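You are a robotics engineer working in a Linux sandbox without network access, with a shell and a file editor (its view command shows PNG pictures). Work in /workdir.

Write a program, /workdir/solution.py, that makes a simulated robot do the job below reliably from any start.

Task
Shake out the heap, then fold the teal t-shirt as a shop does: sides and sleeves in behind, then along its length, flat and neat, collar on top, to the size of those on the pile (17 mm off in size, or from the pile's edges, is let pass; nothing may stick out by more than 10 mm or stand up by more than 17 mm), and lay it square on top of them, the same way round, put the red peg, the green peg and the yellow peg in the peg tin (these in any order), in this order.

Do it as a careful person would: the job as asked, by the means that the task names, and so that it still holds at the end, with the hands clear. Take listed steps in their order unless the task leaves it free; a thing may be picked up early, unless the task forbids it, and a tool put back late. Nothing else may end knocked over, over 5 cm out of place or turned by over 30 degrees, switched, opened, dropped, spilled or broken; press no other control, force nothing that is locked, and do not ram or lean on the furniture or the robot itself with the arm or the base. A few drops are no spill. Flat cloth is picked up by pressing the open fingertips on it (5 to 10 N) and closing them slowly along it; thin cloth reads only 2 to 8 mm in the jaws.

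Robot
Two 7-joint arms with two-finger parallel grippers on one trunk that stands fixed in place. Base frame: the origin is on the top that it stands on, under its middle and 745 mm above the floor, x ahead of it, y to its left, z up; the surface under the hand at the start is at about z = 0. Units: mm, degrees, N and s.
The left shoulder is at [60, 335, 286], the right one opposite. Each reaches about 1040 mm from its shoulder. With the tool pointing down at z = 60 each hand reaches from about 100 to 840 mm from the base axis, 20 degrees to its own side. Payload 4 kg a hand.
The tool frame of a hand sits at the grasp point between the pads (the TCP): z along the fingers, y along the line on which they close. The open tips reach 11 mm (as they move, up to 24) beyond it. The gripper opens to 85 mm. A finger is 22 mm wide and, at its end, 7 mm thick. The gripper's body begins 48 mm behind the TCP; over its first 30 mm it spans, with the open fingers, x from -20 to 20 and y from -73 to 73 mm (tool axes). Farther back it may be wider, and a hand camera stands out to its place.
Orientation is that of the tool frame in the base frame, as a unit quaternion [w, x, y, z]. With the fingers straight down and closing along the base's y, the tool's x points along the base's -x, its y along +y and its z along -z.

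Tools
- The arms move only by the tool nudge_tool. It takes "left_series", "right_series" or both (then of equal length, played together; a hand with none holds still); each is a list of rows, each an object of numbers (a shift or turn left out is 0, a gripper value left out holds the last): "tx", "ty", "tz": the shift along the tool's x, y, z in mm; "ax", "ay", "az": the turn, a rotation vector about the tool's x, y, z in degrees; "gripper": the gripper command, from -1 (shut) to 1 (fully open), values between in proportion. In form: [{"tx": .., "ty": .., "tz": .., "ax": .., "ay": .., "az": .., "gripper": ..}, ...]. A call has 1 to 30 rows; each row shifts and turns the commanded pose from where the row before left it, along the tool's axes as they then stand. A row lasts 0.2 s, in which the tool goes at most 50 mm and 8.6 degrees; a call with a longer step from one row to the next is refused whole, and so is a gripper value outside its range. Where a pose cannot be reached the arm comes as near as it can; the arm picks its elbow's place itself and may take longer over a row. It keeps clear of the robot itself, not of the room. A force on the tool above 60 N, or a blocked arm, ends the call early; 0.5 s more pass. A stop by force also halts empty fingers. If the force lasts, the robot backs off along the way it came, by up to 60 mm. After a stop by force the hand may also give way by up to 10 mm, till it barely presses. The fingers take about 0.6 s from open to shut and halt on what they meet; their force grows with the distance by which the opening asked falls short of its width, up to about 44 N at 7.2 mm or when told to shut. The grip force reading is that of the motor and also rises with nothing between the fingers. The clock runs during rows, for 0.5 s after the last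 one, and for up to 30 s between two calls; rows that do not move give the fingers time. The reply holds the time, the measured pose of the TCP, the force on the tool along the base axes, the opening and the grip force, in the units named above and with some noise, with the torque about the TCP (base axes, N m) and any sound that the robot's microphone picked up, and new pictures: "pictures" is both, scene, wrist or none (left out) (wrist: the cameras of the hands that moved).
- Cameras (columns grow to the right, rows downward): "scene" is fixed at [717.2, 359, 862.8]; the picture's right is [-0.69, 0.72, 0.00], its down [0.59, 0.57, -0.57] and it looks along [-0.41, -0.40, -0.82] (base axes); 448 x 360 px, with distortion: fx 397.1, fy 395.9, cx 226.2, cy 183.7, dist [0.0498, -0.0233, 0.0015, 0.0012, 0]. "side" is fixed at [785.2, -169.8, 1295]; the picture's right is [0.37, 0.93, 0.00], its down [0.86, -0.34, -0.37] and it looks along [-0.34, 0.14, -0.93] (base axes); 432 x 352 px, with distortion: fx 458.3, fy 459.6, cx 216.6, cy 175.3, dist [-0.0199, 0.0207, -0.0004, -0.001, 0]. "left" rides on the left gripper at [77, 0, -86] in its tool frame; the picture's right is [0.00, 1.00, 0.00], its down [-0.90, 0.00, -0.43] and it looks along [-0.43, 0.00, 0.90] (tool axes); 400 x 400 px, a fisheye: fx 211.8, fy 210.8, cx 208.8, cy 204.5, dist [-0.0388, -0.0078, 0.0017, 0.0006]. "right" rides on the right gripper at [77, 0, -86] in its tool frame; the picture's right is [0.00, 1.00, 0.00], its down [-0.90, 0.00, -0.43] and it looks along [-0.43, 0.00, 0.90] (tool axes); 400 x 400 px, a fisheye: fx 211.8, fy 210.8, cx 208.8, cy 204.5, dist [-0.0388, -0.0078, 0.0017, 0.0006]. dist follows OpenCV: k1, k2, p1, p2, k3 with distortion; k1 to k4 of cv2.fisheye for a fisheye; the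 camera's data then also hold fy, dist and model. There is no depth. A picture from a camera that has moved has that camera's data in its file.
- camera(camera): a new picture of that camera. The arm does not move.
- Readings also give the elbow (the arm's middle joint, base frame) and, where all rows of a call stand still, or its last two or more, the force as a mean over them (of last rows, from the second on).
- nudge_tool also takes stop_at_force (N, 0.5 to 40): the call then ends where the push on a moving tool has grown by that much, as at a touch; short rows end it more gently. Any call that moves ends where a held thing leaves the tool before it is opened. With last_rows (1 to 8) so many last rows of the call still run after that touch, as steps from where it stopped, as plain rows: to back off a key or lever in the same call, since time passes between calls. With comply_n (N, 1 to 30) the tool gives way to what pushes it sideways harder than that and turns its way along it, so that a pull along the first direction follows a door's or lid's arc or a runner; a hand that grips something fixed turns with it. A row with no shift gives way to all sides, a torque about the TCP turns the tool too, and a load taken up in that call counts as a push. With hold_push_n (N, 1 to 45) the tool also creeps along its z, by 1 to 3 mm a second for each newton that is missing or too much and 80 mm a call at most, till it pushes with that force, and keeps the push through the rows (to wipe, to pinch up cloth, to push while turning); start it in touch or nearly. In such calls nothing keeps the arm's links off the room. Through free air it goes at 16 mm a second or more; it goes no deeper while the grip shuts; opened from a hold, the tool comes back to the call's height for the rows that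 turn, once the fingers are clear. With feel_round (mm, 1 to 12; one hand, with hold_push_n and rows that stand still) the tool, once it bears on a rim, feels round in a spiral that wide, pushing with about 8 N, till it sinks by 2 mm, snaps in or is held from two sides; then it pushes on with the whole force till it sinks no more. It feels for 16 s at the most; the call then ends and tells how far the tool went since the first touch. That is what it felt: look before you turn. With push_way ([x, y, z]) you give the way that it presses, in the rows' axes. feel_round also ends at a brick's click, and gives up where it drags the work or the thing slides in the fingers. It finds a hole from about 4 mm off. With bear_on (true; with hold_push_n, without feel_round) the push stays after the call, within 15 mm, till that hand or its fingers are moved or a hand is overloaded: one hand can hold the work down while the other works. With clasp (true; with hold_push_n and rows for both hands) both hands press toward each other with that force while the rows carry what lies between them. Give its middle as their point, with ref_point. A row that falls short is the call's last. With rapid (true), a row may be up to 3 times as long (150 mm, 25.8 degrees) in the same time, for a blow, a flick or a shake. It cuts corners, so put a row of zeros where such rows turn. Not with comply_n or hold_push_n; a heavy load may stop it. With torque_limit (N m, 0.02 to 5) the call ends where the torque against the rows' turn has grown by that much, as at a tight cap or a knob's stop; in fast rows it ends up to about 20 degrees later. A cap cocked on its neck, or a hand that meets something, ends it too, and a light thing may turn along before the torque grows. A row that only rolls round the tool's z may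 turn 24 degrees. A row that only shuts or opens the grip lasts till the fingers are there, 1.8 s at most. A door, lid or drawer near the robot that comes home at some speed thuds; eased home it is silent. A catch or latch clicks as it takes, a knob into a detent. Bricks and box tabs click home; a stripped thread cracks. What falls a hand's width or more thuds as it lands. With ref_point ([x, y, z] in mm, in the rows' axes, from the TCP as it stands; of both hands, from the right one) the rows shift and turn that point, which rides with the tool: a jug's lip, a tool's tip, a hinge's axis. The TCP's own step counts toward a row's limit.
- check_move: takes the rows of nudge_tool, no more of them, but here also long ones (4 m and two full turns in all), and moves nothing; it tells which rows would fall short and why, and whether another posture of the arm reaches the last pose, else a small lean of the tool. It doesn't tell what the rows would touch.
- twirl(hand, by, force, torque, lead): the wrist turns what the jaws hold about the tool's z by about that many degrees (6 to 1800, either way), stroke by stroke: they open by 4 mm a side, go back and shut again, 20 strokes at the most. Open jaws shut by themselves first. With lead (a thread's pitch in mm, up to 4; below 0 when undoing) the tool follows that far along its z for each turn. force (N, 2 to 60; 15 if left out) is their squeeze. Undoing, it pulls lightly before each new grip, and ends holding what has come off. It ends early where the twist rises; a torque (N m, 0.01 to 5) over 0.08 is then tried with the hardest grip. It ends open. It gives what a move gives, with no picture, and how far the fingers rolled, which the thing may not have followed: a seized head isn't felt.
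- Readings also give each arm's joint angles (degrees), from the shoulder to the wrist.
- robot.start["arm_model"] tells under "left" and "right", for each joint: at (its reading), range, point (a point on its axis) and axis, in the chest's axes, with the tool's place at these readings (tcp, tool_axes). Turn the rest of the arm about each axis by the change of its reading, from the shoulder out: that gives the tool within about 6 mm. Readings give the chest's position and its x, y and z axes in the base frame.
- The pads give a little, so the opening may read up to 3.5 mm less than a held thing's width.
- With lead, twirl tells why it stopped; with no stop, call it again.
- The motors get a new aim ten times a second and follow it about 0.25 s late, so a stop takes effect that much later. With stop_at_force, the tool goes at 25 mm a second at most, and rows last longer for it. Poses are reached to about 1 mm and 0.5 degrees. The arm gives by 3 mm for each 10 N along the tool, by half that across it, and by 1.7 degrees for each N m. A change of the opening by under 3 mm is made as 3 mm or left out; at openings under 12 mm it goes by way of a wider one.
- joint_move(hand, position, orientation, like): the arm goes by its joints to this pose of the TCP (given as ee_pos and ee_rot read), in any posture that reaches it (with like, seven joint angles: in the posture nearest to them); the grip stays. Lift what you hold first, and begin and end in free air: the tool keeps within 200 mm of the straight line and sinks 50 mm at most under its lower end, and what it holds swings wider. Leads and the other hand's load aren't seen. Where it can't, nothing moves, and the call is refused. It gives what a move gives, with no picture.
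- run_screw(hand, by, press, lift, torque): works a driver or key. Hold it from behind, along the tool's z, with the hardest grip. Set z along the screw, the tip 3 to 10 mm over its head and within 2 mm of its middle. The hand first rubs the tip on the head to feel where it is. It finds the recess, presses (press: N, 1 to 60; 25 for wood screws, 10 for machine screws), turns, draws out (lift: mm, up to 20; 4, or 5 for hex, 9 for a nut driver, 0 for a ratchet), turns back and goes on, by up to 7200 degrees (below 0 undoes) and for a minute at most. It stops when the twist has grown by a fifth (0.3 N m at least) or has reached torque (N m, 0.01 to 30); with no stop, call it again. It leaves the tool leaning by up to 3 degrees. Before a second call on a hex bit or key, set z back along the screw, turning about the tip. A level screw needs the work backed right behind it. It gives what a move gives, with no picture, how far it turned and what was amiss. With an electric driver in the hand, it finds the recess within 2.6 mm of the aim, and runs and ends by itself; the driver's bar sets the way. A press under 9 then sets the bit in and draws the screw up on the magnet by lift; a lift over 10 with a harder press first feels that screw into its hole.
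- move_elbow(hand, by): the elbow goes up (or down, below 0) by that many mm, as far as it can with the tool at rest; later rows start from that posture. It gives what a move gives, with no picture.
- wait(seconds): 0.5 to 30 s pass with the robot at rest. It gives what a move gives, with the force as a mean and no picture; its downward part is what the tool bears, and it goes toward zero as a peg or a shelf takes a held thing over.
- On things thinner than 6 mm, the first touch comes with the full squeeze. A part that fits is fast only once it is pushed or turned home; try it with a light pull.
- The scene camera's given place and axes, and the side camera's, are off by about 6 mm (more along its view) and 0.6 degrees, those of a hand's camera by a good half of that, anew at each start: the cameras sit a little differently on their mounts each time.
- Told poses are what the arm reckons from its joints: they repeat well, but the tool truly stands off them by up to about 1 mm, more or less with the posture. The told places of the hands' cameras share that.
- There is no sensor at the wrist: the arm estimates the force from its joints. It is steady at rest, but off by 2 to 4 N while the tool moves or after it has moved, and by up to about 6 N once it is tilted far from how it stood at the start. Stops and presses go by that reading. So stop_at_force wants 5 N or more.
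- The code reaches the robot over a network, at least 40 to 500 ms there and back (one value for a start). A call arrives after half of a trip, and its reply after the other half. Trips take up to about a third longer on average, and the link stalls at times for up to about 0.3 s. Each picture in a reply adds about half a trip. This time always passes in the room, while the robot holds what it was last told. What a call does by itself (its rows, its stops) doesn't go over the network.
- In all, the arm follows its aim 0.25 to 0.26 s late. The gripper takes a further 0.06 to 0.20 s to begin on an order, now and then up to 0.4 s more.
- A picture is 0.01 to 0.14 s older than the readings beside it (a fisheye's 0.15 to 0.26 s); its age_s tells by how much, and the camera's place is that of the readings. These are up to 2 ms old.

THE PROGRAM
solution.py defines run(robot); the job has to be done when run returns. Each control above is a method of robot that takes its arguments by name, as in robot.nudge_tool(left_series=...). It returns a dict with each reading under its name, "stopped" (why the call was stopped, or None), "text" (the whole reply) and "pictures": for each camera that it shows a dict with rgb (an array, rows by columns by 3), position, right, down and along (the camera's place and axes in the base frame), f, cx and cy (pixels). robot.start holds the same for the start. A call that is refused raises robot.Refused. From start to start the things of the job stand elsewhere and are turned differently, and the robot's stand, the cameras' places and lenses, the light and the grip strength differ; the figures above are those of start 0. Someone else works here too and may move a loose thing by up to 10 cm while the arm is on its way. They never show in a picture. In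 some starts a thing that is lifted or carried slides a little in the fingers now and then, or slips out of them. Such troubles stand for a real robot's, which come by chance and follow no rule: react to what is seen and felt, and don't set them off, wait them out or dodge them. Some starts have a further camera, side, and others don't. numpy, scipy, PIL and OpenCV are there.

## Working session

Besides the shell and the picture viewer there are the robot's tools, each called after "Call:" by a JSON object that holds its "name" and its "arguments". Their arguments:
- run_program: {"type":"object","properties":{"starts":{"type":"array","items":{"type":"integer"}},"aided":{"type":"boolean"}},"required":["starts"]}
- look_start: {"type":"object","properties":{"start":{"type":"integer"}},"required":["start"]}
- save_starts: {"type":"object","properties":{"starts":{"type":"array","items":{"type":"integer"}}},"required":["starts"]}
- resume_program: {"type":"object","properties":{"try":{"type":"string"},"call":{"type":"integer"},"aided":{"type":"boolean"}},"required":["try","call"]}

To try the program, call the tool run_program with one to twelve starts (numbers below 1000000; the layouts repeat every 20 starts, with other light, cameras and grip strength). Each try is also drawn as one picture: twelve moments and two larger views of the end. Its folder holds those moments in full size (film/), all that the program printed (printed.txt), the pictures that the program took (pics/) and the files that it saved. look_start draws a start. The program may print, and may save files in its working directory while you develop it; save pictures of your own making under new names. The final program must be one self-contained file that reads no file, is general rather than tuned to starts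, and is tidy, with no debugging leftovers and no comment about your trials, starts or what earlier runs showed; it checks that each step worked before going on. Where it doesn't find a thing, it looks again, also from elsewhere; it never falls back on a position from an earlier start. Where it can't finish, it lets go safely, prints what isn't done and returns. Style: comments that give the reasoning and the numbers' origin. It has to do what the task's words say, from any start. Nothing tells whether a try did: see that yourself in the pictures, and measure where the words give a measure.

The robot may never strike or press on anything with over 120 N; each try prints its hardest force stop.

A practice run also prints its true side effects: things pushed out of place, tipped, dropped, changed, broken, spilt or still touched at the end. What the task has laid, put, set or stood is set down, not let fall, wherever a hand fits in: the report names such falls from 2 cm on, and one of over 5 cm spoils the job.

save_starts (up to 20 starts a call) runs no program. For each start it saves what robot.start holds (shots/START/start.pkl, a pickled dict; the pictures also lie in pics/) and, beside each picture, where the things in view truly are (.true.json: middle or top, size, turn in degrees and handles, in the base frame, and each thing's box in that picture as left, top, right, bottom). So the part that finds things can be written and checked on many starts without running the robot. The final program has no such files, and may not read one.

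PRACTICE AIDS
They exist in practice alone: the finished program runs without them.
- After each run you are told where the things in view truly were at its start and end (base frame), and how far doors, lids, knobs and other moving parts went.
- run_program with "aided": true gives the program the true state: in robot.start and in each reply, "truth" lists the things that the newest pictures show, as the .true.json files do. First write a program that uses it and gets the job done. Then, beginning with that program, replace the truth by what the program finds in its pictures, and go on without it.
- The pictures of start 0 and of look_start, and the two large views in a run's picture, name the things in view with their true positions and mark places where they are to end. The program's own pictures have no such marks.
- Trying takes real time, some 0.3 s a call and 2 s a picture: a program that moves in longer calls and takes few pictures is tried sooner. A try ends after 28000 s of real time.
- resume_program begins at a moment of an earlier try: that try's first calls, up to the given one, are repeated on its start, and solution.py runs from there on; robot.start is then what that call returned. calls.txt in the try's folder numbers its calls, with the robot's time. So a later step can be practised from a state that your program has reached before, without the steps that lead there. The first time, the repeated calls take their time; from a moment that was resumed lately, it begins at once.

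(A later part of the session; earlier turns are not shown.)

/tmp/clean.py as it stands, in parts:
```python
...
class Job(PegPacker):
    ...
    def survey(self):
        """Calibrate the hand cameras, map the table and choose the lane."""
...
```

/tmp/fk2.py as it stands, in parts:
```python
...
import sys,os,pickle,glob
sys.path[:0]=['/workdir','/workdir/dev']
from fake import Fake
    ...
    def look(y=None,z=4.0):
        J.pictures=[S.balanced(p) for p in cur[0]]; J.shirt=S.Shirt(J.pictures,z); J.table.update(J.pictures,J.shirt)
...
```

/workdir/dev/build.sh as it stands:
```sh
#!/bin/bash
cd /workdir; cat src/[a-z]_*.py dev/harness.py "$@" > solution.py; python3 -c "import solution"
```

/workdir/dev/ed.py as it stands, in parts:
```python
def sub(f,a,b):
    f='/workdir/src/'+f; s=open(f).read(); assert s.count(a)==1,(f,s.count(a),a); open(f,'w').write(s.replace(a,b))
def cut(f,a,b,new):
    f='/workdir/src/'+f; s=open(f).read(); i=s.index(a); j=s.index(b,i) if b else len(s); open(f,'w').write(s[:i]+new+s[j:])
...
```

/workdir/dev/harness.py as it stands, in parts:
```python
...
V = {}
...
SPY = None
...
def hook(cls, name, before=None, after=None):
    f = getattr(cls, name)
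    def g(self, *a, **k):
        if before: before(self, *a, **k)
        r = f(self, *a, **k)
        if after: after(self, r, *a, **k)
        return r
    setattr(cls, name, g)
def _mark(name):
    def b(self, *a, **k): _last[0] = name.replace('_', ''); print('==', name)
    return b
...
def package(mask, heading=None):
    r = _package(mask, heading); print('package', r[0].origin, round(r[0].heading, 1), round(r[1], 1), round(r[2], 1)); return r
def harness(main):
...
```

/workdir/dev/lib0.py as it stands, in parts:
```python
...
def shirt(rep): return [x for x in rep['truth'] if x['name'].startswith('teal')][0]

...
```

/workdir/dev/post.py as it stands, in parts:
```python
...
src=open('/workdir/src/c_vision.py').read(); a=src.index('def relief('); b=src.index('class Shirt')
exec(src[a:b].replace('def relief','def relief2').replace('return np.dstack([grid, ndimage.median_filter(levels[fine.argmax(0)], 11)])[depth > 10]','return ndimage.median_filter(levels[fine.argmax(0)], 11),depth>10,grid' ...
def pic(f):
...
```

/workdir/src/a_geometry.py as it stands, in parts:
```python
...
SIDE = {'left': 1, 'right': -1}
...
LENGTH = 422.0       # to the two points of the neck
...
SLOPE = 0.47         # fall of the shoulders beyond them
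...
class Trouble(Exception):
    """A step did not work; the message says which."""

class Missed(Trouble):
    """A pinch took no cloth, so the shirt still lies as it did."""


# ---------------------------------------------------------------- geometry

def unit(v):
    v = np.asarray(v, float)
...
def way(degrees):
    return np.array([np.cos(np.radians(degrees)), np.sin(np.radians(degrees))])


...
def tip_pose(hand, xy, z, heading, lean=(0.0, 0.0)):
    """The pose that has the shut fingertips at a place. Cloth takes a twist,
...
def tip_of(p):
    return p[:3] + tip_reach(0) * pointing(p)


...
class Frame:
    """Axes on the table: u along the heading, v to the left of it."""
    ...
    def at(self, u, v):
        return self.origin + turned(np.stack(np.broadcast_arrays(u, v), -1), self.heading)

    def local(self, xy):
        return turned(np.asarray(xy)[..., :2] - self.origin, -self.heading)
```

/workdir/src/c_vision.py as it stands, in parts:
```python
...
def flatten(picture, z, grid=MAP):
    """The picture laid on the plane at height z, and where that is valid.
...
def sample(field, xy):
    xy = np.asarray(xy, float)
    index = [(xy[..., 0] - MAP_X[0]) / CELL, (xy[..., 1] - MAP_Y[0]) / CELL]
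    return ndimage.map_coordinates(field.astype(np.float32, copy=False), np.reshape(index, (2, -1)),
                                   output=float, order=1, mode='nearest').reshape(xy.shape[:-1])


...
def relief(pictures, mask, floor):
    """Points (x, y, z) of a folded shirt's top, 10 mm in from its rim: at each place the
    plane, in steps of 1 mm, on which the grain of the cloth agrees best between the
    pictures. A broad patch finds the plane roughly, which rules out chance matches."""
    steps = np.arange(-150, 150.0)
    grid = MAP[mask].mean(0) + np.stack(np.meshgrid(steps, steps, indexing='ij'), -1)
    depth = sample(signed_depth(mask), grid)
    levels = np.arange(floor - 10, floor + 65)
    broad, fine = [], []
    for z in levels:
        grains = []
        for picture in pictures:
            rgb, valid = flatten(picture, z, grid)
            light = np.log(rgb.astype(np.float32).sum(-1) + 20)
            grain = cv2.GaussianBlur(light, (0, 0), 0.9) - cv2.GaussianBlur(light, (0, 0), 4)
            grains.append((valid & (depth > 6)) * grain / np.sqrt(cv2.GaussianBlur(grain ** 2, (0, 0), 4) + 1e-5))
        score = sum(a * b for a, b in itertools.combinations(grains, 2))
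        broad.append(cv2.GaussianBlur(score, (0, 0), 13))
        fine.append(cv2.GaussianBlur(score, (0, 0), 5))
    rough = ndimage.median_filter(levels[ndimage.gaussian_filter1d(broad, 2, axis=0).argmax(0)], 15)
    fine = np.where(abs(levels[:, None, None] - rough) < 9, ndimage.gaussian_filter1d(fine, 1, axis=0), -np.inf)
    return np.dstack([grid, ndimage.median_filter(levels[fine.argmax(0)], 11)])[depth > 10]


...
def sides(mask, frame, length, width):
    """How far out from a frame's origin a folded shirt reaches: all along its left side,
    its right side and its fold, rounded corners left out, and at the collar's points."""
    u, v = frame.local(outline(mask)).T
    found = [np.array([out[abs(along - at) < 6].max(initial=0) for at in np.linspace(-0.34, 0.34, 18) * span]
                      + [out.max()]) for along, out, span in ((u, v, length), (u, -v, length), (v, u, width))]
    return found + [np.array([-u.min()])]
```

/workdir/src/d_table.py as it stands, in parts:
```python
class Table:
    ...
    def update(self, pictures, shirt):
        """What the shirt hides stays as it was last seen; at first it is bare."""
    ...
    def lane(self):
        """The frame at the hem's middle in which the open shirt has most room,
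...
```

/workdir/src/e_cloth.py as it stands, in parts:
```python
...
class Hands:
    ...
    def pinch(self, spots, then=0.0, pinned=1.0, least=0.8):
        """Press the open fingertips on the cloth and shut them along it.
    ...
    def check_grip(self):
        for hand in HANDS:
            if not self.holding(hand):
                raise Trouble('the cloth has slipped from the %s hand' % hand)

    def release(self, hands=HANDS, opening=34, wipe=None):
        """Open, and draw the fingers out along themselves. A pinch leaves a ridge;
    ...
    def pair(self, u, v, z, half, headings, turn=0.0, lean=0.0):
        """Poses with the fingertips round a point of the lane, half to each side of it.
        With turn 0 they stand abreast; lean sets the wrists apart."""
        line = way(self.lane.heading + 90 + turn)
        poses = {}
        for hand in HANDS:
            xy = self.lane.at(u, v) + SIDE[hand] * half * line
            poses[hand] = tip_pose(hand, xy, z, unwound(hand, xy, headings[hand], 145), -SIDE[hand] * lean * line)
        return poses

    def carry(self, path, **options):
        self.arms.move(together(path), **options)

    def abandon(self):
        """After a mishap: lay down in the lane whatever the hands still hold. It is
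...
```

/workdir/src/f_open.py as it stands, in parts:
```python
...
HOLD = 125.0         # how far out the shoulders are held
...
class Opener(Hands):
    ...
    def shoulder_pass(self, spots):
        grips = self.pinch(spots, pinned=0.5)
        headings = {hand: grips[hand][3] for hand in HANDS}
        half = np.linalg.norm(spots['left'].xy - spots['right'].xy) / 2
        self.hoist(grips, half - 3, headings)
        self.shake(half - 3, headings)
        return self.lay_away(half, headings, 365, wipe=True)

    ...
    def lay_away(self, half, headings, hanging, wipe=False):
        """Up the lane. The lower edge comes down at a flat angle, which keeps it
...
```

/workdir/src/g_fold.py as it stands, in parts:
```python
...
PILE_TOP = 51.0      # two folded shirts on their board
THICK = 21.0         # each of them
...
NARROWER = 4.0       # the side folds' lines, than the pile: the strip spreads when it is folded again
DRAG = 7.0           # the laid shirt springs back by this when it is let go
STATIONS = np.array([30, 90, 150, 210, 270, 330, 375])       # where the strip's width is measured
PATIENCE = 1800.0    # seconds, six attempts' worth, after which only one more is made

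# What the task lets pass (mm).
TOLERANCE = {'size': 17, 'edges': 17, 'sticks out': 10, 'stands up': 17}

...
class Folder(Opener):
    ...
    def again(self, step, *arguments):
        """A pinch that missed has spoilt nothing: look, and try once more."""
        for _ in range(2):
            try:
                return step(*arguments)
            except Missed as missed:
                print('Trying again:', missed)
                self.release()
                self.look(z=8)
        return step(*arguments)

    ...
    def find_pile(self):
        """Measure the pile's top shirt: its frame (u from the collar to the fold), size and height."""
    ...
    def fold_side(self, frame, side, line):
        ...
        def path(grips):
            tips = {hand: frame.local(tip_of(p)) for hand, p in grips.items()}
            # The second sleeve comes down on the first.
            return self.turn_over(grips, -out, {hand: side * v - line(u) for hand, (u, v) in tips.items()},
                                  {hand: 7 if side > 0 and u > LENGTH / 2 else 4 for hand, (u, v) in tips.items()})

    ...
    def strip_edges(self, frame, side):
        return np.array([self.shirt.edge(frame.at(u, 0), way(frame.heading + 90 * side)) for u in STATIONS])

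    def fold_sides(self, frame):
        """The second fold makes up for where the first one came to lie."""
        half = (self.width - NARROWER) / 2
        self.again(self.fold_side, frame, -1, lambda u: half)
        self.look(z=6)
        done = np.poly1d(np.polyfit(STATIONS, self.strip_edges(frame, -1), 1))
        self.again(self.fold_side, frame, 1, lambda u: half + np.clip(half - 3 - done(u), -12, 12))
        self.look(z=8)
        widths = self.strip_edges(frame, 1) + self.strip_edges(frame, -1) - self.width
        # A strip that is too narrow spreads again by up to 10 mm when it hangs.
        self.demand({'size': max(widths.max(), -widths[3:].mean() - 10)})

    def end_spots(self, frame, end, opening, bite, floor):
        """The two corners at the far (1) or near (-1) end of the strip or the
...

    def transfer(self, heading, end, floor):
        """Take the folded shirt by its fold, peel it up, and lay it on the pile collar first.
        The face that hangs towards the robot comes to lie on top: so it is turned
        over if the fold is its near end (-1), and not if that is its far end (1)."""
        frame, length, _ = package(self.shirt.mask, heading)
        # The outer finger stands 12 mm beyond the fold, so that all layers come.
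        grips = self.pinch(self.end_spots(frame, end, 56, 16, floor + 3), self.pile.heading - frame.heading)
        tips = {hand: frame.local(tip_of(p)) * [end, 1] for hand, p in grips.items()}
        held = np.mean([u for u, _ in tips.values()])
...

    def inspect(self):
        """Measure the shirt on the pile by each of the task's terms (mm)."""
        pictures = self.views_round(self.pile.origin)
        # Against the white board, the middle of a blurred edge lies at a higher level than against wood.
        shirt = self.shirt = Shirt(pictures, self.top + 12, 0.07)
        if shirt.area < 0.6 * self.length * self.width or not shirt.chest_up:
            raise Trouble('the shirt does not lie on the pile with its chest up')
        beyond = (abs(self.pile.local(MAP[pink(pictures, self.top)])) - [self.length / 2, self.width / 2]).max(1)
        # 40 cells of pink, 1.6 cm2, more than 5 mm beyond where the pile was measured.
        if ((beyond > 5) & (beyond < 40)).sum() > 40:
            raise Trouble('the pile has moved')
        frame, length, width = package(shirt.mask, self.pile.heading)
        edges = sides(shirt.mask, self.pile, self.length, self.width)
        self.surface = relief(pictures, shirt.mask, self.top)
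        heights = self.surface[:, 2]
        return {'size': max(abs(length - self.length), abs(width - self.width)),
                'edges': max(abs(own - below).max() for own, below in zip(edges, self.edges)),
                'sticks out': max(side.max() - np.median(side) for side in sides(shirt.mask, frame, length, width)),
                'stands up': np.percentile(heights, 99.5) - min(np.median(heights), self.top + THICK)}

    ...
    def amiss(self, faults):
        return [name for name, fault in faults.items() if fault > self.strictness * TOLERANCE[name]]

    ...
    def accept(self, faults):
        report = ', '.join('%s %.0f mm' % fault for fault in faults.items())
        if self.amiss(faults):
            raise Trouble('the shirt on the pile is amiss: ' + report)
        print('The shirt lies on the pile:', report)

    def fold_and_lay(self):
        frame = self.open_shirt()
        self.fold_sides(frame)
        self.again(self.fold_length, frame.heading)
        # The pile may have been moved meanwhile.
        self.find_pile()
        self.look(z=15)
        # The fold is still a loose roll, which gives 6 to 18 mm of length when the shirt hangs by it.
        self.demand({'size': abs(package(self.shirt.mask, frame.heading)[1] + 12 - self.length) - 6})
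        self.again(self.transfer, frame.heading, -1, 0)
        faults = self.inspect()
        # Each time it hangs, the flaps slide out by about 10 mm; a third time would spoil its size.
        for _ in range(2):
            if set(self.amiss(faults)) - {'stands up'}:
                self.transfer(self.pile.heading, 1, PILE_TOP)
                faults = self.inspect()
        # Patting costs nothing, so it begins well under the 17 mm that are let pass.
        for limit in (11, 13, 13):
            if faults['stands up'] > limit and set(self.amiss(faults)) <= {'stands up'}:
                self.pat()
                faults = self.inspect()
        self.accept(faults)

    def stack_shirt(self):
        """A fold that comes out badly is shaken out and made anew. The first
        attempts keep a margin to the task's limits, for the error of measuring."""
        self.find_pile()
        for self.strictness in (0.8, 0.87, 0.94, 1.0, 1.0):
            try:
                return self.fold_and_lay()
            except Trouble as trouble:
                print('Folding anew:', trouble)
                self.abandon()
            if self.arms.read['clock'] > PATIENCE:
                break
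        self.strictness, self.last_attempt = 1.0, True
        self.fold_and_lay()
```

View /workdir/view/a.png

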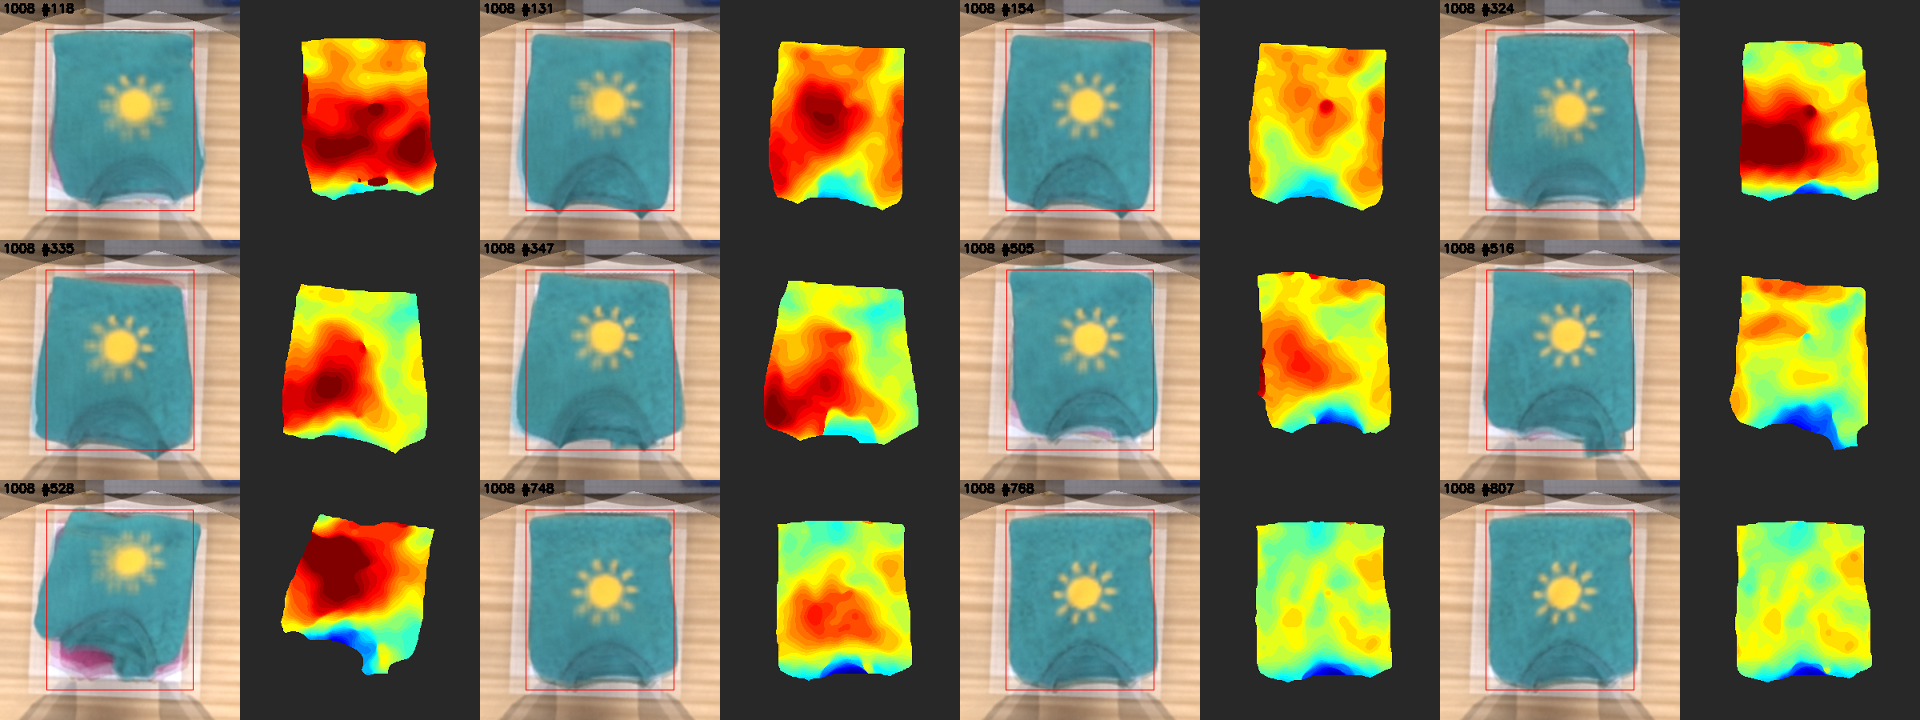

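```bash
cd /workdir; for s in 113 117 118 105; do echo $s; grep -E "INSPECT|== (transfer|pat)" runs/014_start$s/log.txt; done; cat runs/015_start1013/printed.txt runs/015_start1016/printed.txt; cat src/h_pegs.py; cat dev/ed.py
```

```text
113
== transfer
INSPECT {'size': 10.8, 'edges': 17.4, 'sticks out': 8.0, 'stands up': 13.0}
== transfer
INSPECT {'size': 21.1, 'edges': 17.2, 'sticks out': 10.1, 'stands up': 11.0}
== transfer
INSPECT {'size': 31.0, 'edges': 21.1, 'sticks out': 7.6, 'stands up': 16.0}
== transfer
INSPECT {'size': 38.4, 'edges': 24.7, 'sticks out': 7.7, 'stands up': 14.0}
117
== transfer
INSPECT {'size': 8.4, 'edges': 24.0, 'sticks out': 10.8, 'stands up': 24.0}
== transfer
INSPECT {'size': 5.5, 'edges': 10.0, 'sticks out': 4.4, 'stands up': 13.0}
== pat
INSPECT {'size': 7.1, 'edges': 10.0, 'sticks out': 6.0, 'stands up': 12.0}
118
== transfer
INSPECT {'size': 1.0, 'edges': 22.1, 'sticks out': 4.2, 'stands up': 28.0}
== transfer
INSPECT {'size': 13.2, 'edges': 14.6, 'sticks out': 8.0, 'stands up': 18.0}
== transfer
INSPECT {'size': 19.4, 'edges': 13.9, 'sticks out': 11.6, 'stands up': 18.0}
== transfer
INSPECT {'size': 25.0, 'edges': 16.1, 'sticks out': 17.7, 'stands up': 22.0}
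105
== transfer
INSPECT {'size': 13.9, 'edges': 11.0, 'sticks out': 2.4, 'stands up': 20.0}
== transfer
INSPECT {'size': 13.1, 'edges': 10.4, 'sticks out': 4.4, 'stands up': 17.0}
== pat
INSPECT {'size': 9.6, 'edges': 10.2, 'sticks out': 2.4, 'stands up': 13.0}
Trying again: the left hand got too little cloth
The shirt lies on the pile: size 10 mm, edges 9 mm, sticks out 5 mm, stands up 12 mm
Trying again: the yellow peg is not in the fingers
The shirt lies on the pile: size 10 mm, edges 9 mm, sticks out 4 mm, stands up 13 mm
The shirt lies on the pile: size 3 mm, edges 8 mm, sticks out 4 mm, stands up 7 mm
Trying again: the yellow peg is not in the fingers
The shirt lies on the pile: size 2 mm, edges 8 mm, sticks out 5 mm, stands up 8 mm


# --------------------------------------------------------------------- pegs

PEG_LENGTH = 90.0
TIN = (125.0, 90.0)      # outside; its walls are 3 mm thick
TIN_FLOOR, TIN_RIM = 13.0, 44.0
CARRY = 60.0             # height of the fingertips with a peg: just over the rim, so that a slip falls little


def peg_cells(picture, name, z):
    """Cells of a peg's colour, and the cells of which that can be told: in view, and
    away from the shirts and the tray, whose edges can look alike."""
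    rgb, valid = flatten(picture, z)
    large = morph(coloured(rgb, 'teal') | coloured(rgb, 'pink') | coloured(rgb, 'orange'), cv2.MORPH_OPEN, 10)
    valid &= ~morph(large & valid, cv2.MORPH_DILATE, 12)
    return coloured(rgb, name) & valid, valid


def find_peg(picture, name, z=14.0):
    """The peg's frame, or None: the best place for a bar of its colour with none
    of that colour round it, which tells it from the red carpet too."""
    mask, valid = peg_cells(picture, name, z)
    # A peg is 90 by 15 mm: the bar lies within it, the flanks and ends just outside.
    offsets = np.stack(np.meshgrid(*[np.arange(-70, 71, CELL)] * 2, indexing='ij'), -1)
    options = []
    for heading in np.arange(0, 180, 7.5):
        u, v = abs(np.moveaxis(turned(offsets, -heading), -1, 0))
        bar, flanks, ends = ((part / part.sum()).astype(np.float32) for part in (
            (u < 40) & (v < 4.5), (u < 40) & (abs(v - 16) < 3), (abs(u - 61) < 6) & (v < 6)))
        score = (cv2.filter2D(mask.astype(np.float32), -1, bar)
                 - cv2.filter2D((mask | ~valid).astype(np.float32), -1, 1.3 * flanks + 0.4 * ends))
        options.append((score.max(), heading, MAP.reshape(-1, 2)[score.argmax()]))
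    score, heading, middle = max(options, key=lambda option: option[0])
    # The slot between its legs, and its shade, may take more than half of the colour.
    if score < 0.35:
        return None
    u, v = Frame(middle, heading).local(MAP[mask]).T
    own = (abs(u) < 56) & (abs(v) < 11)
    slope, offset = np.polyfit(u[own], v[own], 1)
    along = (u[own].min() + u[own].max()) / 2 if np.ptp(u[own]) < PEG_LENGTH + 10 else 0.0
    return Frame(Frame(middle, heading).at(along, offset + slope * along), heading + np.degrees(np.arctan(slope)))


def find_tin(picture, slack):
    """The tin's frame, u along it, or None. Seen aslant, its side adds to its
    outline, for which slack (mm) allows."""
    rgb, valid = flatten(picture, TIN_RIM)
    blue = morph(coloured(rgb, 'blue') & valid, cv2.MORPH_OPEN, 2)
    labels, count = ndimage.label(morph(blue, cv2.MORPH_CLOSE, 14))
    for label in range(1, count + 1):
        box = cv2.boxPoints(cv2.minAreaRect(MAP[labels == label].astype(np.float32)))
        long, short = sorted((box[1] - box[0], box[2] - box[1]), key=np.linalg.norm, reverse=True)
        excess = np.linalg.norm([long, short], axis=1) + CELL - TIN
        if (excess > -12).all() and (excess < slack).all():
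            return Frame(box.mean(0), wrap(bearing(long), 180))
    return None


class PegPacker(Folder):
    """Puts the pegs in the tin with the right hand, on whose side they lie."""

    def __init__(self, robot):
        super().__init__(robot)
        self.tin = None
        self.pegs = {}                   # where each was seen from above the tin, if at all
        self.packed = {}

    def search(self, find, near=None):
        """Look where a thing was last seen, then all over the table; what is
        found from high up is looked at again from 240 mm straight above it."""
        if near is not None:
            found = find(self.view_from_above(near, 155))
            if found and np.linalg.norm(found.origin - near) < 40:
                return found
        for xy in ((580, -380), (580, -60), (330, -480), (330, -120), (470, 200)):
            found = find(self.view_from_above(np.array(xy, float), 320))
            if found:
                found = find(self.view_from_above(found.origin, 155))
            if found:
                return found
        return None

    def locate_tin(self):
        self.tin = self.search(lambda picture: find_tin(picture, 40), self.tin and self.tin.origin)
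        if self.tin is None:
            raise Trouble('the peg tin was not found')

    def in_tin(self, peg):
        """Both ends within the walls; a peg that leans on the rim has one beyond them."""
        ends = self.tin.local(peg.at(np.array([-1, 1]) * (PEG_LENGTH / 2 - 3), 0))
        return (abs(ends) < np.array(TIN) / 2 - 2).all()

    def pegs_outside(self):
        self.locate_tin()
        self.pegs = {name: find_peg(self.picture, name, TIN_FLOOR + 8) for name in PEGS}
        self.packed = {name: peg for name, peg in self.pegs.items() if peg and self.in_tin(peg)}
        return [name for name in PEGS if name not in self.packed]

    def pack_pegs(self):
        """One after the other, till all three are seen in the tin; each gets four tries."""
        self.park('left')
        for attempt in range(12):
            outside = self.pegs_outside()
            if not outside:
                return
            name = outside[attempt % len(outside)]
            try:
                self.pick_peg(name)
                self.put_peg(name)
            except Trouble as trouble:
                print('Trying again:', trouble)
                self.set_down()
        raise Trouble('not in the tin: the %s peg' % ', the '.join(self.pegs_outside()))

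    def has_peg(self):
        """A peg is 15 mm thick, and the pads give by up to 3.5 mm."""
        return 6 < self.arms.opening('right') < 20

    def pick_peg(self, name):
        arms = self.arms
        peg = self.search(lambda picture: find_peg(picture, name), self.pegs[name] and self.pegs[name].origin)
        if peg is None:
            raise Trouble('the %s peg was not found' % name)
        # Of the two ways round, the one nearer to the tin's, with the camera rather away from the pile.
        heading = wrap(peg.heading, 180, middle=self.tin.heading / 3)
        # 30 mm leaves 7 mm a side for the camera's error, and fits between a peg and its neighbours.
        p = Spot(peg.origin, heading + 90, 30, floor=0, camera=heading).poses('right')[1][0]
        arms.move({'right': [(shifted(p, dz=CARRY + 20), 30), shifted(p, dz=30)]})
        lowest = p[2] - 1
        p = arms.touch_down('right', lowest)
        # A peg beside the 9 mm board lies below the finger that has landed on the board. It is
        # nudged away 6 mm at a time, no farther than need be, for the table's edge may be near.
        away = self.bare_side(peg)
        for _ in range(5):
            if away is not None and p[2] > lowest + 6:
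                p = shifted(p, dz=1.5)
                arms.move({'right': [p, (shifted(p, *(9 * away)), None, 3), shifted(p, *(6 * away))]})
                p = arms.touch_down('right', lowest)
        # The fingertips reach out as they shut, and must not jam on the top.
        p = shifted(p, dz=2.5)
        arms.move({'right': [p, (p, 0), (p, 0, 2)]})
        if self.has_peg():
            arms.move({'right': [shifted(p, dz=CARRY - tip_of(p)[2])]}, step=20)
        if not self.has_peg():
            raise Trouble('the %s peg is not in the fingers' % name)

    def bare_side(self, peg):
        """The way to the side of a peg that has more bare wood, if that comes right up to it."""
        wood = wooden(flatten(self.picture, 5)[0])
        shares = [sample(wood, peg.at(np.arange(-10, 11, 4.0), side * np.arange(13, 34, 4.0)[:, None])).mean(1)
                  for side in (1, -1)]
        side = int(shares[1].sum() > shares[0].sum())
        return way(peg.heading + 90 - 180 * side) if shares[side][0] > 0.7 else None

    def off_pile(self, poses):
        """How near a peg that is held in these poses comes to the pile."""
        if self.pile is None:
            return np.inf
        ends = np.array([tip_of(p)[:2] + end * PEG_LENGTH / 2 * way(p[3]) for p in poses for end in (-1, 0, 1)])
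        beyond = abs(self.pile.local(ends)) - [self.length / 2, self.width / 2]
        return np.linalg.norm(np.maximum(beyond, 0), axis=1).min()

    def put_peg(self, name):
        arms = self.arms
        grip = arms.goal['right']
        lean = grip[4:] @ way(grip[3])
        # First with the camera, 77 mm from the tool, over the tin: that may have been moved, and the
        # peg may have slid. The peg is carried lower than the pile is high, so it keeps 35 mm from it.
        views = [tip_pose('right', self.tin.origin - 77 * way(heading), CARRY, heading, lean * way(heading))
                 for heading in range(-90, 91, 15)]
        p = min(views, key=lambda view: abs(view[3] - self.tin.heading)
                + 10 * max(0, 35 - self.off_pile(np.linspace(grip, view, 9)[1:])))
        heading = p[3]
        arms.move({'right': [p]}, step=30, pictures='wrist')
        picture = self.photo('right')
        tin = find_tin(picture, 14)
        if tin is None or not self.has_peg():
            raise Trouble('the tin has moved, or the peg has slipped')
        self.tin = tin
        u, v = Frame(tip_of(p)[:2], heading).local(MAP[peg_cells(picture, name, CARRY + 6)[0]]).T
        end = u[(abs(v) < 10) & (u < 75)]
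        slid = np.clip(end.max() - PEG_LENGTH / 2, -20, 20) if len(end) else 0.0
        # The walls leave 18 mm to either side of the middle for a peg and the opening fingers.
        taken = [tin.local(peg.origin)[1] for peg in self.packed.values()]
        slot = max((18, -18, 0), key=lambda v: min([abs(v - other) for other in taken], default=0))
        heading = wrap(tin.heading, 180, middle=heading)
        p = tip_pose('right', tin.at(0, slot) - slid * way(heading), CARRY, heading, lean * way(heading))
        arms.move({'right': [p, shifted(p, dz=TIN_RIM + 6 - CARRY)]}, step=30)
        p = arms.touch_down('right', p[2] - CARRY + TIN_FLOOR + 1)
        self.let_peg_go(p)

    def let_peg_go(self, p):
        """24 mm free the peg and keep the fingers off the tin's walls."""
        p = shifted(p, dz=1.5)
        self.arms.insist({'right': [(p, 24), (p, 24, 2), (shifted(p, dz=70), 24, 3)]})

    def set_down(self):
        """After a mishap: a peg still held goes back on whatever is beneath it."""
        try:
            p = self.arms.touch_down('right', tip_reach(0)) if self.has_peg() else self.arms.goal['right']
            self.let_peg_go(p)
        except Trouble as trouble:
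            print(trouble)
def sub(f,a,b):
    f='/workdir/src/'+f; s=open(f).read(); assert s.count(a)==1,(f,s.count(a),a); open(f,'w').write(s.replace(a,b))
def cut(f,a,b,new):
    f='/workdir/src/'+f; s=open(f).read(); i=s.index(a); j=s.index(b,i) if b else len(s); open(f,'w').write(s[:i]+new+s[j:])
A,B,C,D,E,F,G,H,I='a_geometry.py b_arms.py c_vision.py d_table.py e_cloth.py f_open.py g_fold.py h_pegs.py i_job.py'.split()
```

```bash
cd /workdir; python3 - <<'E'
import glob,re,numpy as np
R=[]
for f in sorted(glob.glob('runs/01[34]_start*/log.txt')):
    E=[(int(l.split()[1]),[float(x) for x in re.findall(r'-?\d+\.?',l.split('[')[1])]) for l in open(f) if l.startswith('edges')]
    for a,b,c in zip(E,E[1:],E[2:]):
        if (a[0],b[0],c[0])==(-1,1,-1): R.append([a[1],b[1],c[1]]); print(f.split('/')[1],np.array(b[1]).astype(int),np.array(c[1]).astype(int))
R=np.array(R); print(np.median(R,0)); print(R.std(0).round(1))
E
grep -n "" runs/015_start1013/calls.txt | sed -n '205,240p' | tr '\n' ';'; ls runs/015_start1013/pics | tail -24 | grep png | tr '\n' ' '
```

```text
013_start80 [90 97 97 98 98 90 86] [87 89 91 92 90 94 89]
013_start81 [74 79 81 79 79 77 78] [ 98 100  99  97  95  95  95]
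013_start85 [79 80 82 82 83 85 83] [94 94 92 90 87 87 86]
013_start86 [78 83 84 85 86 83 83] [92 93 90 87 87 86 80]
013_start87 [91 92 93 95 94 92 91] [87 85 84 82 81 80 80]
013_start88 [84 86 86 86 86 83 82] [95 94 92 90 88 88 85]
013_start91 [ 99 101 102 102 103  99  96] [89 91 92 92 91 91 92]
013_start93 [78 80 80 83 79 76 75] [89 90 94 95 93 91 87]
013_start94 [90 94 96 93 97 94 93] [94 93 91 91 88 88 84]
013_start98 [83 88 88 87 87 84 81] [91 90 88 89 87 86 87]
013_start99 [79 83 85 84 84 82 80] [95 95 93 90 88 88 86]
014_start100 [90 91 93 92 92 88 87] [86 86 87 87 88 90 89]
014_start102 [77 78 77 77 76 76 72] [100 102 101 100  98  99  96]
014_start103 [87 88 87 84 81 81 78] [ 90  93  98 102 101 102 100]
014_start105 [93 92 92 94 89 87 84] [81 83 82 80 81 81 80]
014_start106 [83 86 87 85 86 87 84] [93 94 94 95 90 92 91]
014_start107 [84 86 88 88 88 86 81] [89 89 87 84 84 84 84]
014_start108 [92 95 97 98 99 99 93] [90 86 85 84 82 83 79]
014_start109 [86 90 92 91 89 86 83] [92 90 88 89 91 90 87]
014_start111 [94 92 92 88 87 87 87] [90 93 93 93 91 89 83]
014_start113 [88 92 91 87 88 84 80] [95 97 96 96 95 94 91]
014_start117 [78 81 79 80 81 79 78] [96 95 95 92 91 91 90]
014_start118 [92 92 92 90 90 87 84] [89 93 90 90 88 86 85]
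014_start118 [95 95 94 92 89 87 84] [87 89 86 84 83 81 80]
[[92.5 94.  93.  91.  88.  88.5 86.5]
 [86.5 89.  89.5 87.5 87.5 86.  83. ]
 [90.5 93.  91.5 90.  88.  88.5 86.5]]
[[4.2 4.4 4.4 4.6 4.5 4.5 4.9]
 [6.6 6.1 6.3 6.2 6.6 6.  5.6]
 [4.2 4.4 4.7 5.4 4.9 5.3 5.4]]
205:205 510.9 s nudge_tool;206:206 512.6 s nudge_tool;207:207 514.2 s nudge_tool;208:208 516.0 s nudge_tool;209:209 517.2 s nudge_tool;210:210 520.5 s nudge_tool;211:211 522.2 s nudge_tool;212:212 525.6 s nudge_tool;213:213 527.4 s nudge_tool;214:214 529.0 s nudge_tool;215:215 532.1 s nudge_tool;216:216 534.5 s nudge_tool;217:217 536.4 s nudge_tool;218:218 538.2 s nudge_tool;219:219 540.1 s nudge_tool;220:220 544.3 s nudge_tool;213_right.png 229_right.png 230_right.png 236_right.png 240_right.png 241_right.png 249_right.png 253_right.png 255_right.png 256_right.png 258_right.png 259_right.png 
```

```bash
cd /workdir; cat > /tmp/e1.py <<'E'
import sys; sys.path.insert(0,'/workdir/dev')
from ed import *
sub(A,'''class Missed(Trouble):
    """A pinch took no cloth, so the shirt still lies as it did."""
''','''class Missed(Trouble):
    """A pinch took no cloth, so the shirt still lies as it did."""


class Untidy(Trouble):
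    """The shirt lies folded on the pile, but not well enough."""
''')
sub(C,"folded shirt's top, 10 mm in from its rim","folded shirt's top, 12 mm in from its rim")
sub(C,"[depth > 10]","[depth > 12]")
sub(C,'''    return found + [np.array([-u.min()])]
''','''    return found + [np.array([-u.min()])]


def ledge(pictures, shirt, frame, z):
    """How far a lower layer shows beside the top one, whose edge lies at about height z. At that
    edge the light falls off by over 3.3 % a millimetre, thrice as fast as over a bulge;
    and it does so in both views from above that side, as a hand's shadow does not."""
    widths = []
    for side in (1, -1):
        grid = frame.at(np.arange(-80, 80.0)[:, None], side * np.arange(62, 118.0))
        above = sorted(pictures, key=lambda p: -side * frame.local(p['position'])[1])[:2]
        lights = [np.log(flatten(p, z, grid)[0].sum(-1) + 20.0) for p in above]
        falls = -np.array([ndimage.gaussian_filter(light, (6, 1.3), order=(0, 1)) for light in lights])
        steep = ndimage.maximum_filter1d(falls, 3).min(0) > 0.033
        steepest = falls.sum(0) == ndimage.maximum_filter1d(falls.sum(0), 7)
        depth = sample(shirt.depth, grid)
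        # Farther in than 26 mm the print may begin. A ledge counts once it is 8 mm long.
        widths.append(np.sort((depth * (steep & steepest & (depth < 26))).max(1))[-8])
    return max(widths)
''')
sub(E,'''With turn 0 they stand abreast; lean sets the wrists apart."""
        line = way(self.lane.heading + 90 + turn)
''','''With turn 0 they stand abreast; lean sets the wrists apart, which want 180 mm."""
        line = way(self.lane.heading + 90 + turn)
        lean = max(lean, (90 - half) / 4)
''')
sub(F,"return self.lay_away(half, headings, 365, wipe=True)","return self.lay_away(half, headings, 365 + SLOPE * (HOLD - half), wipe=True)")
sub(G,'''DRAG = 7.0           # the laid shirt springs back by this when it is let go
''','''TAPER = 9.0          # each of them, at the hem than at the sleeve, so that the lower half stays hidden
''')
sub(G,'''
# What the task lets pass (mm).''','''
# The laid shirt springs back when it is let go, so the hands aim beyond its place (along it
# and to its left): by this much if they have taken its near end, and if its far end.
SPRING = {-1: (7, 2), 1: (12, -2)}

# What the task lets pass (mm).''')
sub(G,'''            # The second sleeve comes down on the first.
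''','''            # The second flap comes down beside the first, its sleeve on top of the other.
            hem, sleeve = (5, 7) if side > 0 else (4, 4)
''')
sub(G,"{hand: 7 if side > 0 and u > LENGTH / 2 else 4 for hand","{hand: sleeve if u > LENGTH / 2 else hem for hand")
cut(G,"        half = (self.width - NARROWER) / 2\n","        self.look(z=8)\n        widths",'''        def half(u):
            return (self.width - NARROWER) / 2 - TAPER * (1 - u / 340)

        self.again(self.fold_side, frame, -1, half)
        self.look(z=6)
        done = np.poly1d(np.polyfit(STATIONS, self.strip_edges(frame, -1), 1))
        self.again(self.fold_side, frame, 1, lambda u: half(u) + np.clip(half(u) - 3 - done(u), -12, 12))
''')
sub(G,"-widths[3:].mean() - 10","-widths[4:].mean() - 10")
cut(G,"    def transfer(self","    def inspect(self",'''    def transfer(self, heading, end, floor, goal, top):
        """Take the folded shirt by its fold, peel it up off the floor, and lay it collar first in the goal's
        frame, on that top. The face that hangs towards the robot comes to lie uppermost: so it is
        turned over if the fold is its near end (-1), and not if that is its far end (1)."""
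        frame, length, _ = package(self.shirt.mask, heading)
        # The outer finger stands 12 mm beyond the fold, so that all layers come.
        grips = self.pinch(self.end_spots(frame, end, 56, 16, floor + 3), goal.heading - frame.heading)
        tips = {hand: frame.local(tip_of(p)) * [end, 1] for hand, p in grips.items()}
        held = np.mean([u for u, _ in tips.values()])
        hang = length - 36

        def over(place, u, z):
            # The wrists stay out beyond x = 330, else the left arm would meet the right shoulder.
            lean = np.degrees(np.arcsin(np.clip(330 - place.at(u, 0)[0], 0, 200) / 334))
            # If the fold is askew, so are the hands, and the shirt's sides hang plumb and lie square.
            c, s = way(np.interp(z, [PILE_TOP + 40, hang + PILE_TOP], [0, 90]))
            c *= end if place is frame else 1
            return {hand: tip_pose(hand, place.at(u + c * (along - held), aside), z + s * (along - held),
                                   grips[hand][3] + place.heading - frame.heading,
                                   -SIDE[hand] * 6 * way(place.heading + 90) - lean * way(place.heading))
                    for hand, (along, aside) in tips.items()}

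        aim = Frame(goal.at(*SPRING[end]), goal.heading)
        # The collar comes down well short of its place and is dragged there, which keeps the layers taut.
        first = -self.length / 2 - 27
        clear = hang + PILE_TOP + 50
        peeled = end * (held - 0.7 * hang)
        self.carry([over(frame, end * (held - 25), floor + 50), over(frame, peeled, floor + hang + 10),
                    over(frame, peeled, clear), over(aim, first, clear)], step=35)
        self.check_grip()
        self.carry([over(aim, first, top + hang + 15), over(aim, first + 70, top + hang - 30),
                    over(aim, held - 30, top + 40), over(aim, held, top + 14)], step=25)
        self.check_grip()
        self.release(opening=40, wipe=40 * way(aim.heading))

    def take_back(self):
        """Carry the folded shirt back to the lane, and let it fall open from its shoulders. The
        flaps and the hem lie 20 mm and more in from their edge, beyond so small a pinch."""
        goal = Frame(self.lane.at(LENGTH / 2 - 30, 0), self.lane.heading)
        self.transfer(self.pile.heading, 1, PILE_TOP, goal, 0)
        self.look(z=15)
        self.shoulder_pass(self.end_spots(package(self.shirt.mask, goal.heading)[0], -1, 28, 7, 0.5))

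''')
sub(G,'''        heights = self.surface[:, 2]
''','''        heights = self.surface[:, 2]
        juts = [side.max() - np.median(side) for side in sides(shirt.mask, frame, length, width)]
''')
sub(G,"'sticks out': max(side.max() - np.median(side) for side in sides(shirt.mask, frame, length, width)),","'sticks out': max(*juts, ledge(pictures, shirt, frame, self.top + THICK)),")
sub(G,"raise Trouble('the shirt on the pile is amiss: ' + report)","raise Untidy('the shirt on the pile is amiss: ' + report)")
cut(G,"        self.again(self.transfer, frame.heading, -1, 0)","        # Patting costs",'''        self.again(self.transfer, frame.heading, -1, 0, self.pile, PILE_TOP)
        faults = self.inspect()
        # Each time it hangs, the flaps slide out by about 10 mm; a third time would spoil its size.
        if set(self.amiss(faults)) - {'stands up'}:
            self.transfer(self.pile.heading, 1, PILE_TOP, self.pile, PILE_TOP)
            faults = self.inspect()
''')
sub(G,'''                print('Folding anew:', trouble)
''','''                print('Folding anew:', trouble)
                if isinstance(trouble, Untidy):
                    with suppress(Trouble):
                        self.take_back()
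''')
E
python3 /tmp/e1.py; cat > dev/e13.py <<'E'

hook(Job, 'take_back', _mark('take_back'))
_ledge = ledge
def ledge(*a):
    r = _ledge(*a); print('ledge', round(float(r), 1)); return r
def main(robot):
    V.update(limit=680)
    J = Job(robot); J.survey(); J.find_pile(); J.strictness = 0.8
    for k in range(3):
        back = True
        try: J.fold_and_lay()
        except Trouble as t: print('TROUBLE', t); back = isinstance(t, Untidy)
        print('ATTEMPT END', k, SPY.clock)
        if (k >= 1 and back) or SPY.clock > 560: break
        if back:
            try: J.take_back()
            except Trouble as t: print('TAKEBACK TROUBLE', t)
        J.abandon()
    J.abandon()
run = harness(main)
E
dev/build.sh dev/e13.py; cat /tmp/fk2.py | head -40; cat dev/fake.py | head -70; python3 /tmp/fk2.py 2>&1 | tail -8
```

```text
# crash check of the folding steps on replayed pictures
import sys,os,pickle,glob
sys.path[:0]=['/workdir','/workdir/dev']
from fake import Fake
import solution as S, numpy as np
os.makedirs('/tmp/fk/x_start7',exist_ok=True); os.chdir('/tmp/fk/x_start7')
L=lambda f: pickle.load(open(sorted(glob.glob('/workdir/runs/'+f))[-1],'rb'))['pictures']
def main(robot):
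    J=S.Job(robot); cur=[L('009_start7/snap_001*')]
    def look(y=None,z=4.0):
        J.pictures=[S.balanced(p) for p in cur[0]]; J.shirt=S.Shirt(J.pictures,z); J.table.update(J.pictures,J.shirt)
    J.look=look; J.calibrate=lambda:None; J.survey()
    J.views_round=lambda xy:L('009_start7/snap*pink.pkl'); J.round=[]; J.find_pile()
    cur[0]=L('008_start7/snap*hempass.pkl'); J.strictness=9; J.in_lane=lambda f:True; fr=J.open_shirt(); cur[0]=L("008_start7/snap_005*"); J.look(); J.tip_spots(J.tip_pass(J.tip_spots(None,[]),None),[]); cur[0]=L("008_start7/snap*hempass.pkl"); J.look()
    J.fold_side(fr,-1,lambda u:85); cur[0]=L('008_start7/snap*foldside.pkl'); J.fold_sides(fr); J.fold_length(fr.heading)
    cur[0]=L('008_start7/snap*foldlength.pkl'); J.look(z=15); J.transfer(fr.heading,-1,0)
    J.views_round=lambda xy:[S.balanced(p) for p in L('008_start7/snap*pile.pkl')]; J.inspect(); J.transfer(J.pile.heading,1,51); J.inspect(); J.pat(); J.fetch()
S.harness(main)(Fake(7))
"""kinematic stand-in, only to catch crashes: poses follow the rows, pictures are replayed"""
import pickle, json, numpy as np, os, sys
from scipy.spatial.transform import Rotation as R
class Fake:
    class Refused(Exception): pass
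    def __init__(s, S, pics=None):
        s.start = pickle.load(open(f'/workdir/shots/{S}/start.pkl', 'rb')); s.pics = pics or s.start['pictures']
        s.start['truth'] = json.load(open(f'/workdir/shots/{S}/pics/000_scene.true.json'))['things']
        s.st = dict(s.start)
    def out(s):
        s.st['pictures'] = s.pics() if callable(s.pics) else s.pics; s.st['text'] = ''; return dict(s.st)
    def camera(s, camera): return {'pictures': s.out()['pictures']}
    def check_move(s, **kw): json.dumps(kw); return {'text': 'fine'}
    def wait(s, seconds): s.st['clock'] += seconds; return s.out()
    def joint_move(s, hand, position, orientation, like=None):
        s.st[hand + '_ee_pos'] = position; s.st[hand + '_ee_rot'] = orientation; return s.out()
    def nudge_tool(s, rapid=False, **kw):
        n = 0
        for h in ('left', 'right'):
            rows = kw.get(h + '_series')
            if not rows: continue
            assert len(rows) <= 30 and n in (0, len(rows)); n = len(rows); json.dumps(rows)
            p = np.array(s.st[h + '_ee_pos']); w, x, y, z = s.st[h + '_ee_rot']; r = R.from_quat([x, y, z, w])
            for row in rows:
                t = np.array([row.get(k, 0) for k in ('tx', 'ty', 'tz')]); a = np.array([row.get(k, 0) for k in ('ax', 'ay', 'az')])
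                assert np.linalg.norm(t) <= (150 if rapid else 50) and np.linalg.norm(a) <= (25.8 if rapid else 8.6), row
                p = p + r.apply(t); r = r * R.from_rotvec(a, degrees=True)
                if 'gripper' in row: s.st[h + '_gripper_width'] = max(float(os.environ.get('GRIP', 3.5)), (row['gripper'] + 1) * 42.5)
            x, y, z, w = r.as_quat(); s.st[h + '_ee_pos'] = p.tolist(); s.st[h + '_ee_rot'] = [w, x, y, z]
        s.st['clock'] += n * .2 + .5
        return s.out()
if __name__ == '__main__':
    S = int(sys.argv[1]); os.makedirs(f'/tmp/fk/x_start{S}', exist_ok=True); os.chdir(f'/tmp/fk/x_start{S}')
    sys.path.insert(0, '/workdir'); import solution
    solution.run(Fake(S % 20))
real 7              ~~~~~~~~~~^^^^^^^^^^^^^^^^^
  File "/workdir/solution.py", line 1903, in g
    r = f(self, *a, **k)
TypeError: Folder.transfer() missing 2 required positional arguments: 'goal' and 'top'
```

```bash
cd /workdir; sed -i 's/J.transfer(fr.heading,-1,0)/J.transfer(fr.heading,-1,0,J.pile,51)/; s/J.transfer(J.pile.heading,1,51); J.inspect(); J.pat(); J.fetch()/J.transfer(J.pile.heading,1,51,J.pile,51); J.inspect(); J.pat(); J.take_back(); J.fetch()/' /tmp/fk2.py; cp /tmp/fk2.py dev/fk2.py; python3 /tmp/fk2.py 2>&1 | tail -8; grep -A22 "== take_back" /tmp/fk/x_start7/log.txt | cut -c1-170; sed -i 's/\[depth > 10\]/[depth > 12]/; s/depth>10,grid/depth>12,grid/' dev/post.py; python3 dev/post.py 015 1011,1014,1018,1013 last | cut -c1-150
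```

```text
real 12 
== take_back
== transfer
package [ 347.8 -101.6] 5.9 220.3 209.4
   #72 11/141.3 pinch n15 L[433,-21,88] w56.0 f[0,0,0] j[-70,92,148] e662 R[447,-163,88] w56.0 f[0,0,0] j[-12,84,136] e693 |
   #73 11/142.2 pinch n2 L[433,-21,74] w56.0 f[0,0,0] j[-70,92,148] e662 R[447,-163,74] w56.0 f[0,0,0] j[-12,84,136] e693 |
   #74 11/144.3 pinch n8 L[407,-24,77] w3.5 f[0,0,0] j[-70,92,148] e662 R[421,-165,77] w3.5 f[0,0,0] j[-12,84,136] e693 |
   #75 11/148.8 transfer n20 L[311,287,310] w3.5 f[0,0,0] j[-70,92,148] e662 R[326,140,309] w3.5 f[0,0,0] j[-12,84,136] e693 |
   #76 11/152.7 transfer n17 L[516,308,38] w3.5 f[0,0,0] j[-70,92,148] e662 R[531,162,38] w3.5 f[0,0,0] j[-12,84,136] e693 |
   #77 11/155.0 release n9 L[556,313,108] w40.0 f[0,0,0] j[-70,92,148] e662 R[571,166,108] w40.0 f[0,0,0] j[-12,84,136] e693 |
package [332.8 229.2] 15.5 218.5 199.7
== shoulder_pass
   #78 12/157.7 pinch n11 L[228,267,41] w28.0 f[0,0,0] j[-70,92,148] e662 R[266,129,41] w28.0 f[0,0,0] j[-12,84,136] e693 |
   #79 12/158.6 pinch n2 L[228,267,27] w28.0 f[0,0,0] j[-70,92,148] e662 R[266,129,27] w28.0 f[0,0,0] j[-12,84,136] e693 |
   #80 12/160.7 pinch n8 L[233,268,26] w3.5 f[0,0,0] j[-70,92,148] e662 R[271,131,26] w3.5 f[0,0,0] j[-12,84,136] e693 |
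   #81 12/163.6 hoist n12 L[425,302,499] w3.5 f[0,0,0] j[-70,92,148] e662 R[439,150,497] w3.5 f[0,0,0] j[-12,84,136] e693 |
   #82 12/166.1 shake n10 L[425,302,499] w3.5 f[0,0,0] j[-70,92,148] e662 R[439,150,497] w3.5 f[0,0,0] j[-12,84,136] e693 |
   #83 12/170.6 lay_away n20 L[623,319,31] w3.5 f[0,0,0] j[-70,92,148] e662 R[635,175,31] w3.5 f[0,0,0] j[-12,84,136] e693 |
   #84 12/172.9 release n9 L[667,324,101] w34.0 f[0,0,0] j[-70,92,148] e662 R[677,178,100] w34.0 f[0,0,0] j[-12,84,136] e693 |
== fetch
   #85 12/177.0 park n18 L[667,324,101] w34.0 f[0,0,0] j[-70,92,148] e662 R[400,-440,320] w85.0 f[0,0,0] j[-12,84,136] e693 |
   #86 12/180.9 fetch n17 L[283,196,134] w40.0 f[0,0,0] j[-70,92,148] e662 R[400,-440,320] w85.0 f[0,0,0] j[-12,84,136] e693 |
   #87 12/187.4 touch_down n30 L[283,196,59] w40.0 f[0,0,0] j[-70,92,148] e662 R[400,-440,320] w85.0 f[0,0,0] j[-12,84,136] e693 |
   #88 12/190.7 touch_down n14 L[283,196,24] w40.0 f[0,0,0] j[-70,92,148] e662 R[400,-440,320] w85.0 f[0,0,0] j[-12,84,136] e693 |
1011 15 57.4 pile [ 337. -354.] 29.6 226 186 52.0
1011 103 300.7 pile [ 336. -355.] 29.6 227 186 52.0
1011 217 607.8 pile [ 336. -355.] 29.7 227 186 53.0
1011 297 None {'size': 11, 'edges': 11, 'sticks out': 11, 'stands up': 11} 222x197 turn -1.9 u -117..104 v -97..99 max 83
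1014 15 58.2 pile [ 358. -376.] -1.7 226 185 51.0
1014 92 267.0 pile [ 357. -377.] -1.8 228 185 51.0
1014 196 None {'size': 8, 'edges': 6, 'sticks out': 13, 'stands up': 10} 220x186 turn 0.1 u -112..108 v -93..91 max 82
1018 16 64.5 pile [ 301. -418.] 9.0 226 185 49.0
1018 86 244.9 pile [ 301. -418.] 9.0 226 186 48.0
1018 169 None {'size': 2, 'edges': 9, 'sticks out': 15, 'stands up': 11} 225x187 turn 2.0 u -114..108 v -99..89 max 83
1013 15 56.9 pile [ 361. -361.] 10.9 227 185 51.0
1013 114 322.0 pile [ 361. -360.] 11.0 226 186 51.0
1013 255 None {'size': 10, 'edges': 9, 'sticks out': 9, 'stands up': 12} 236x192 turn 1.9 u -121..117 v -92..97 max 84
```

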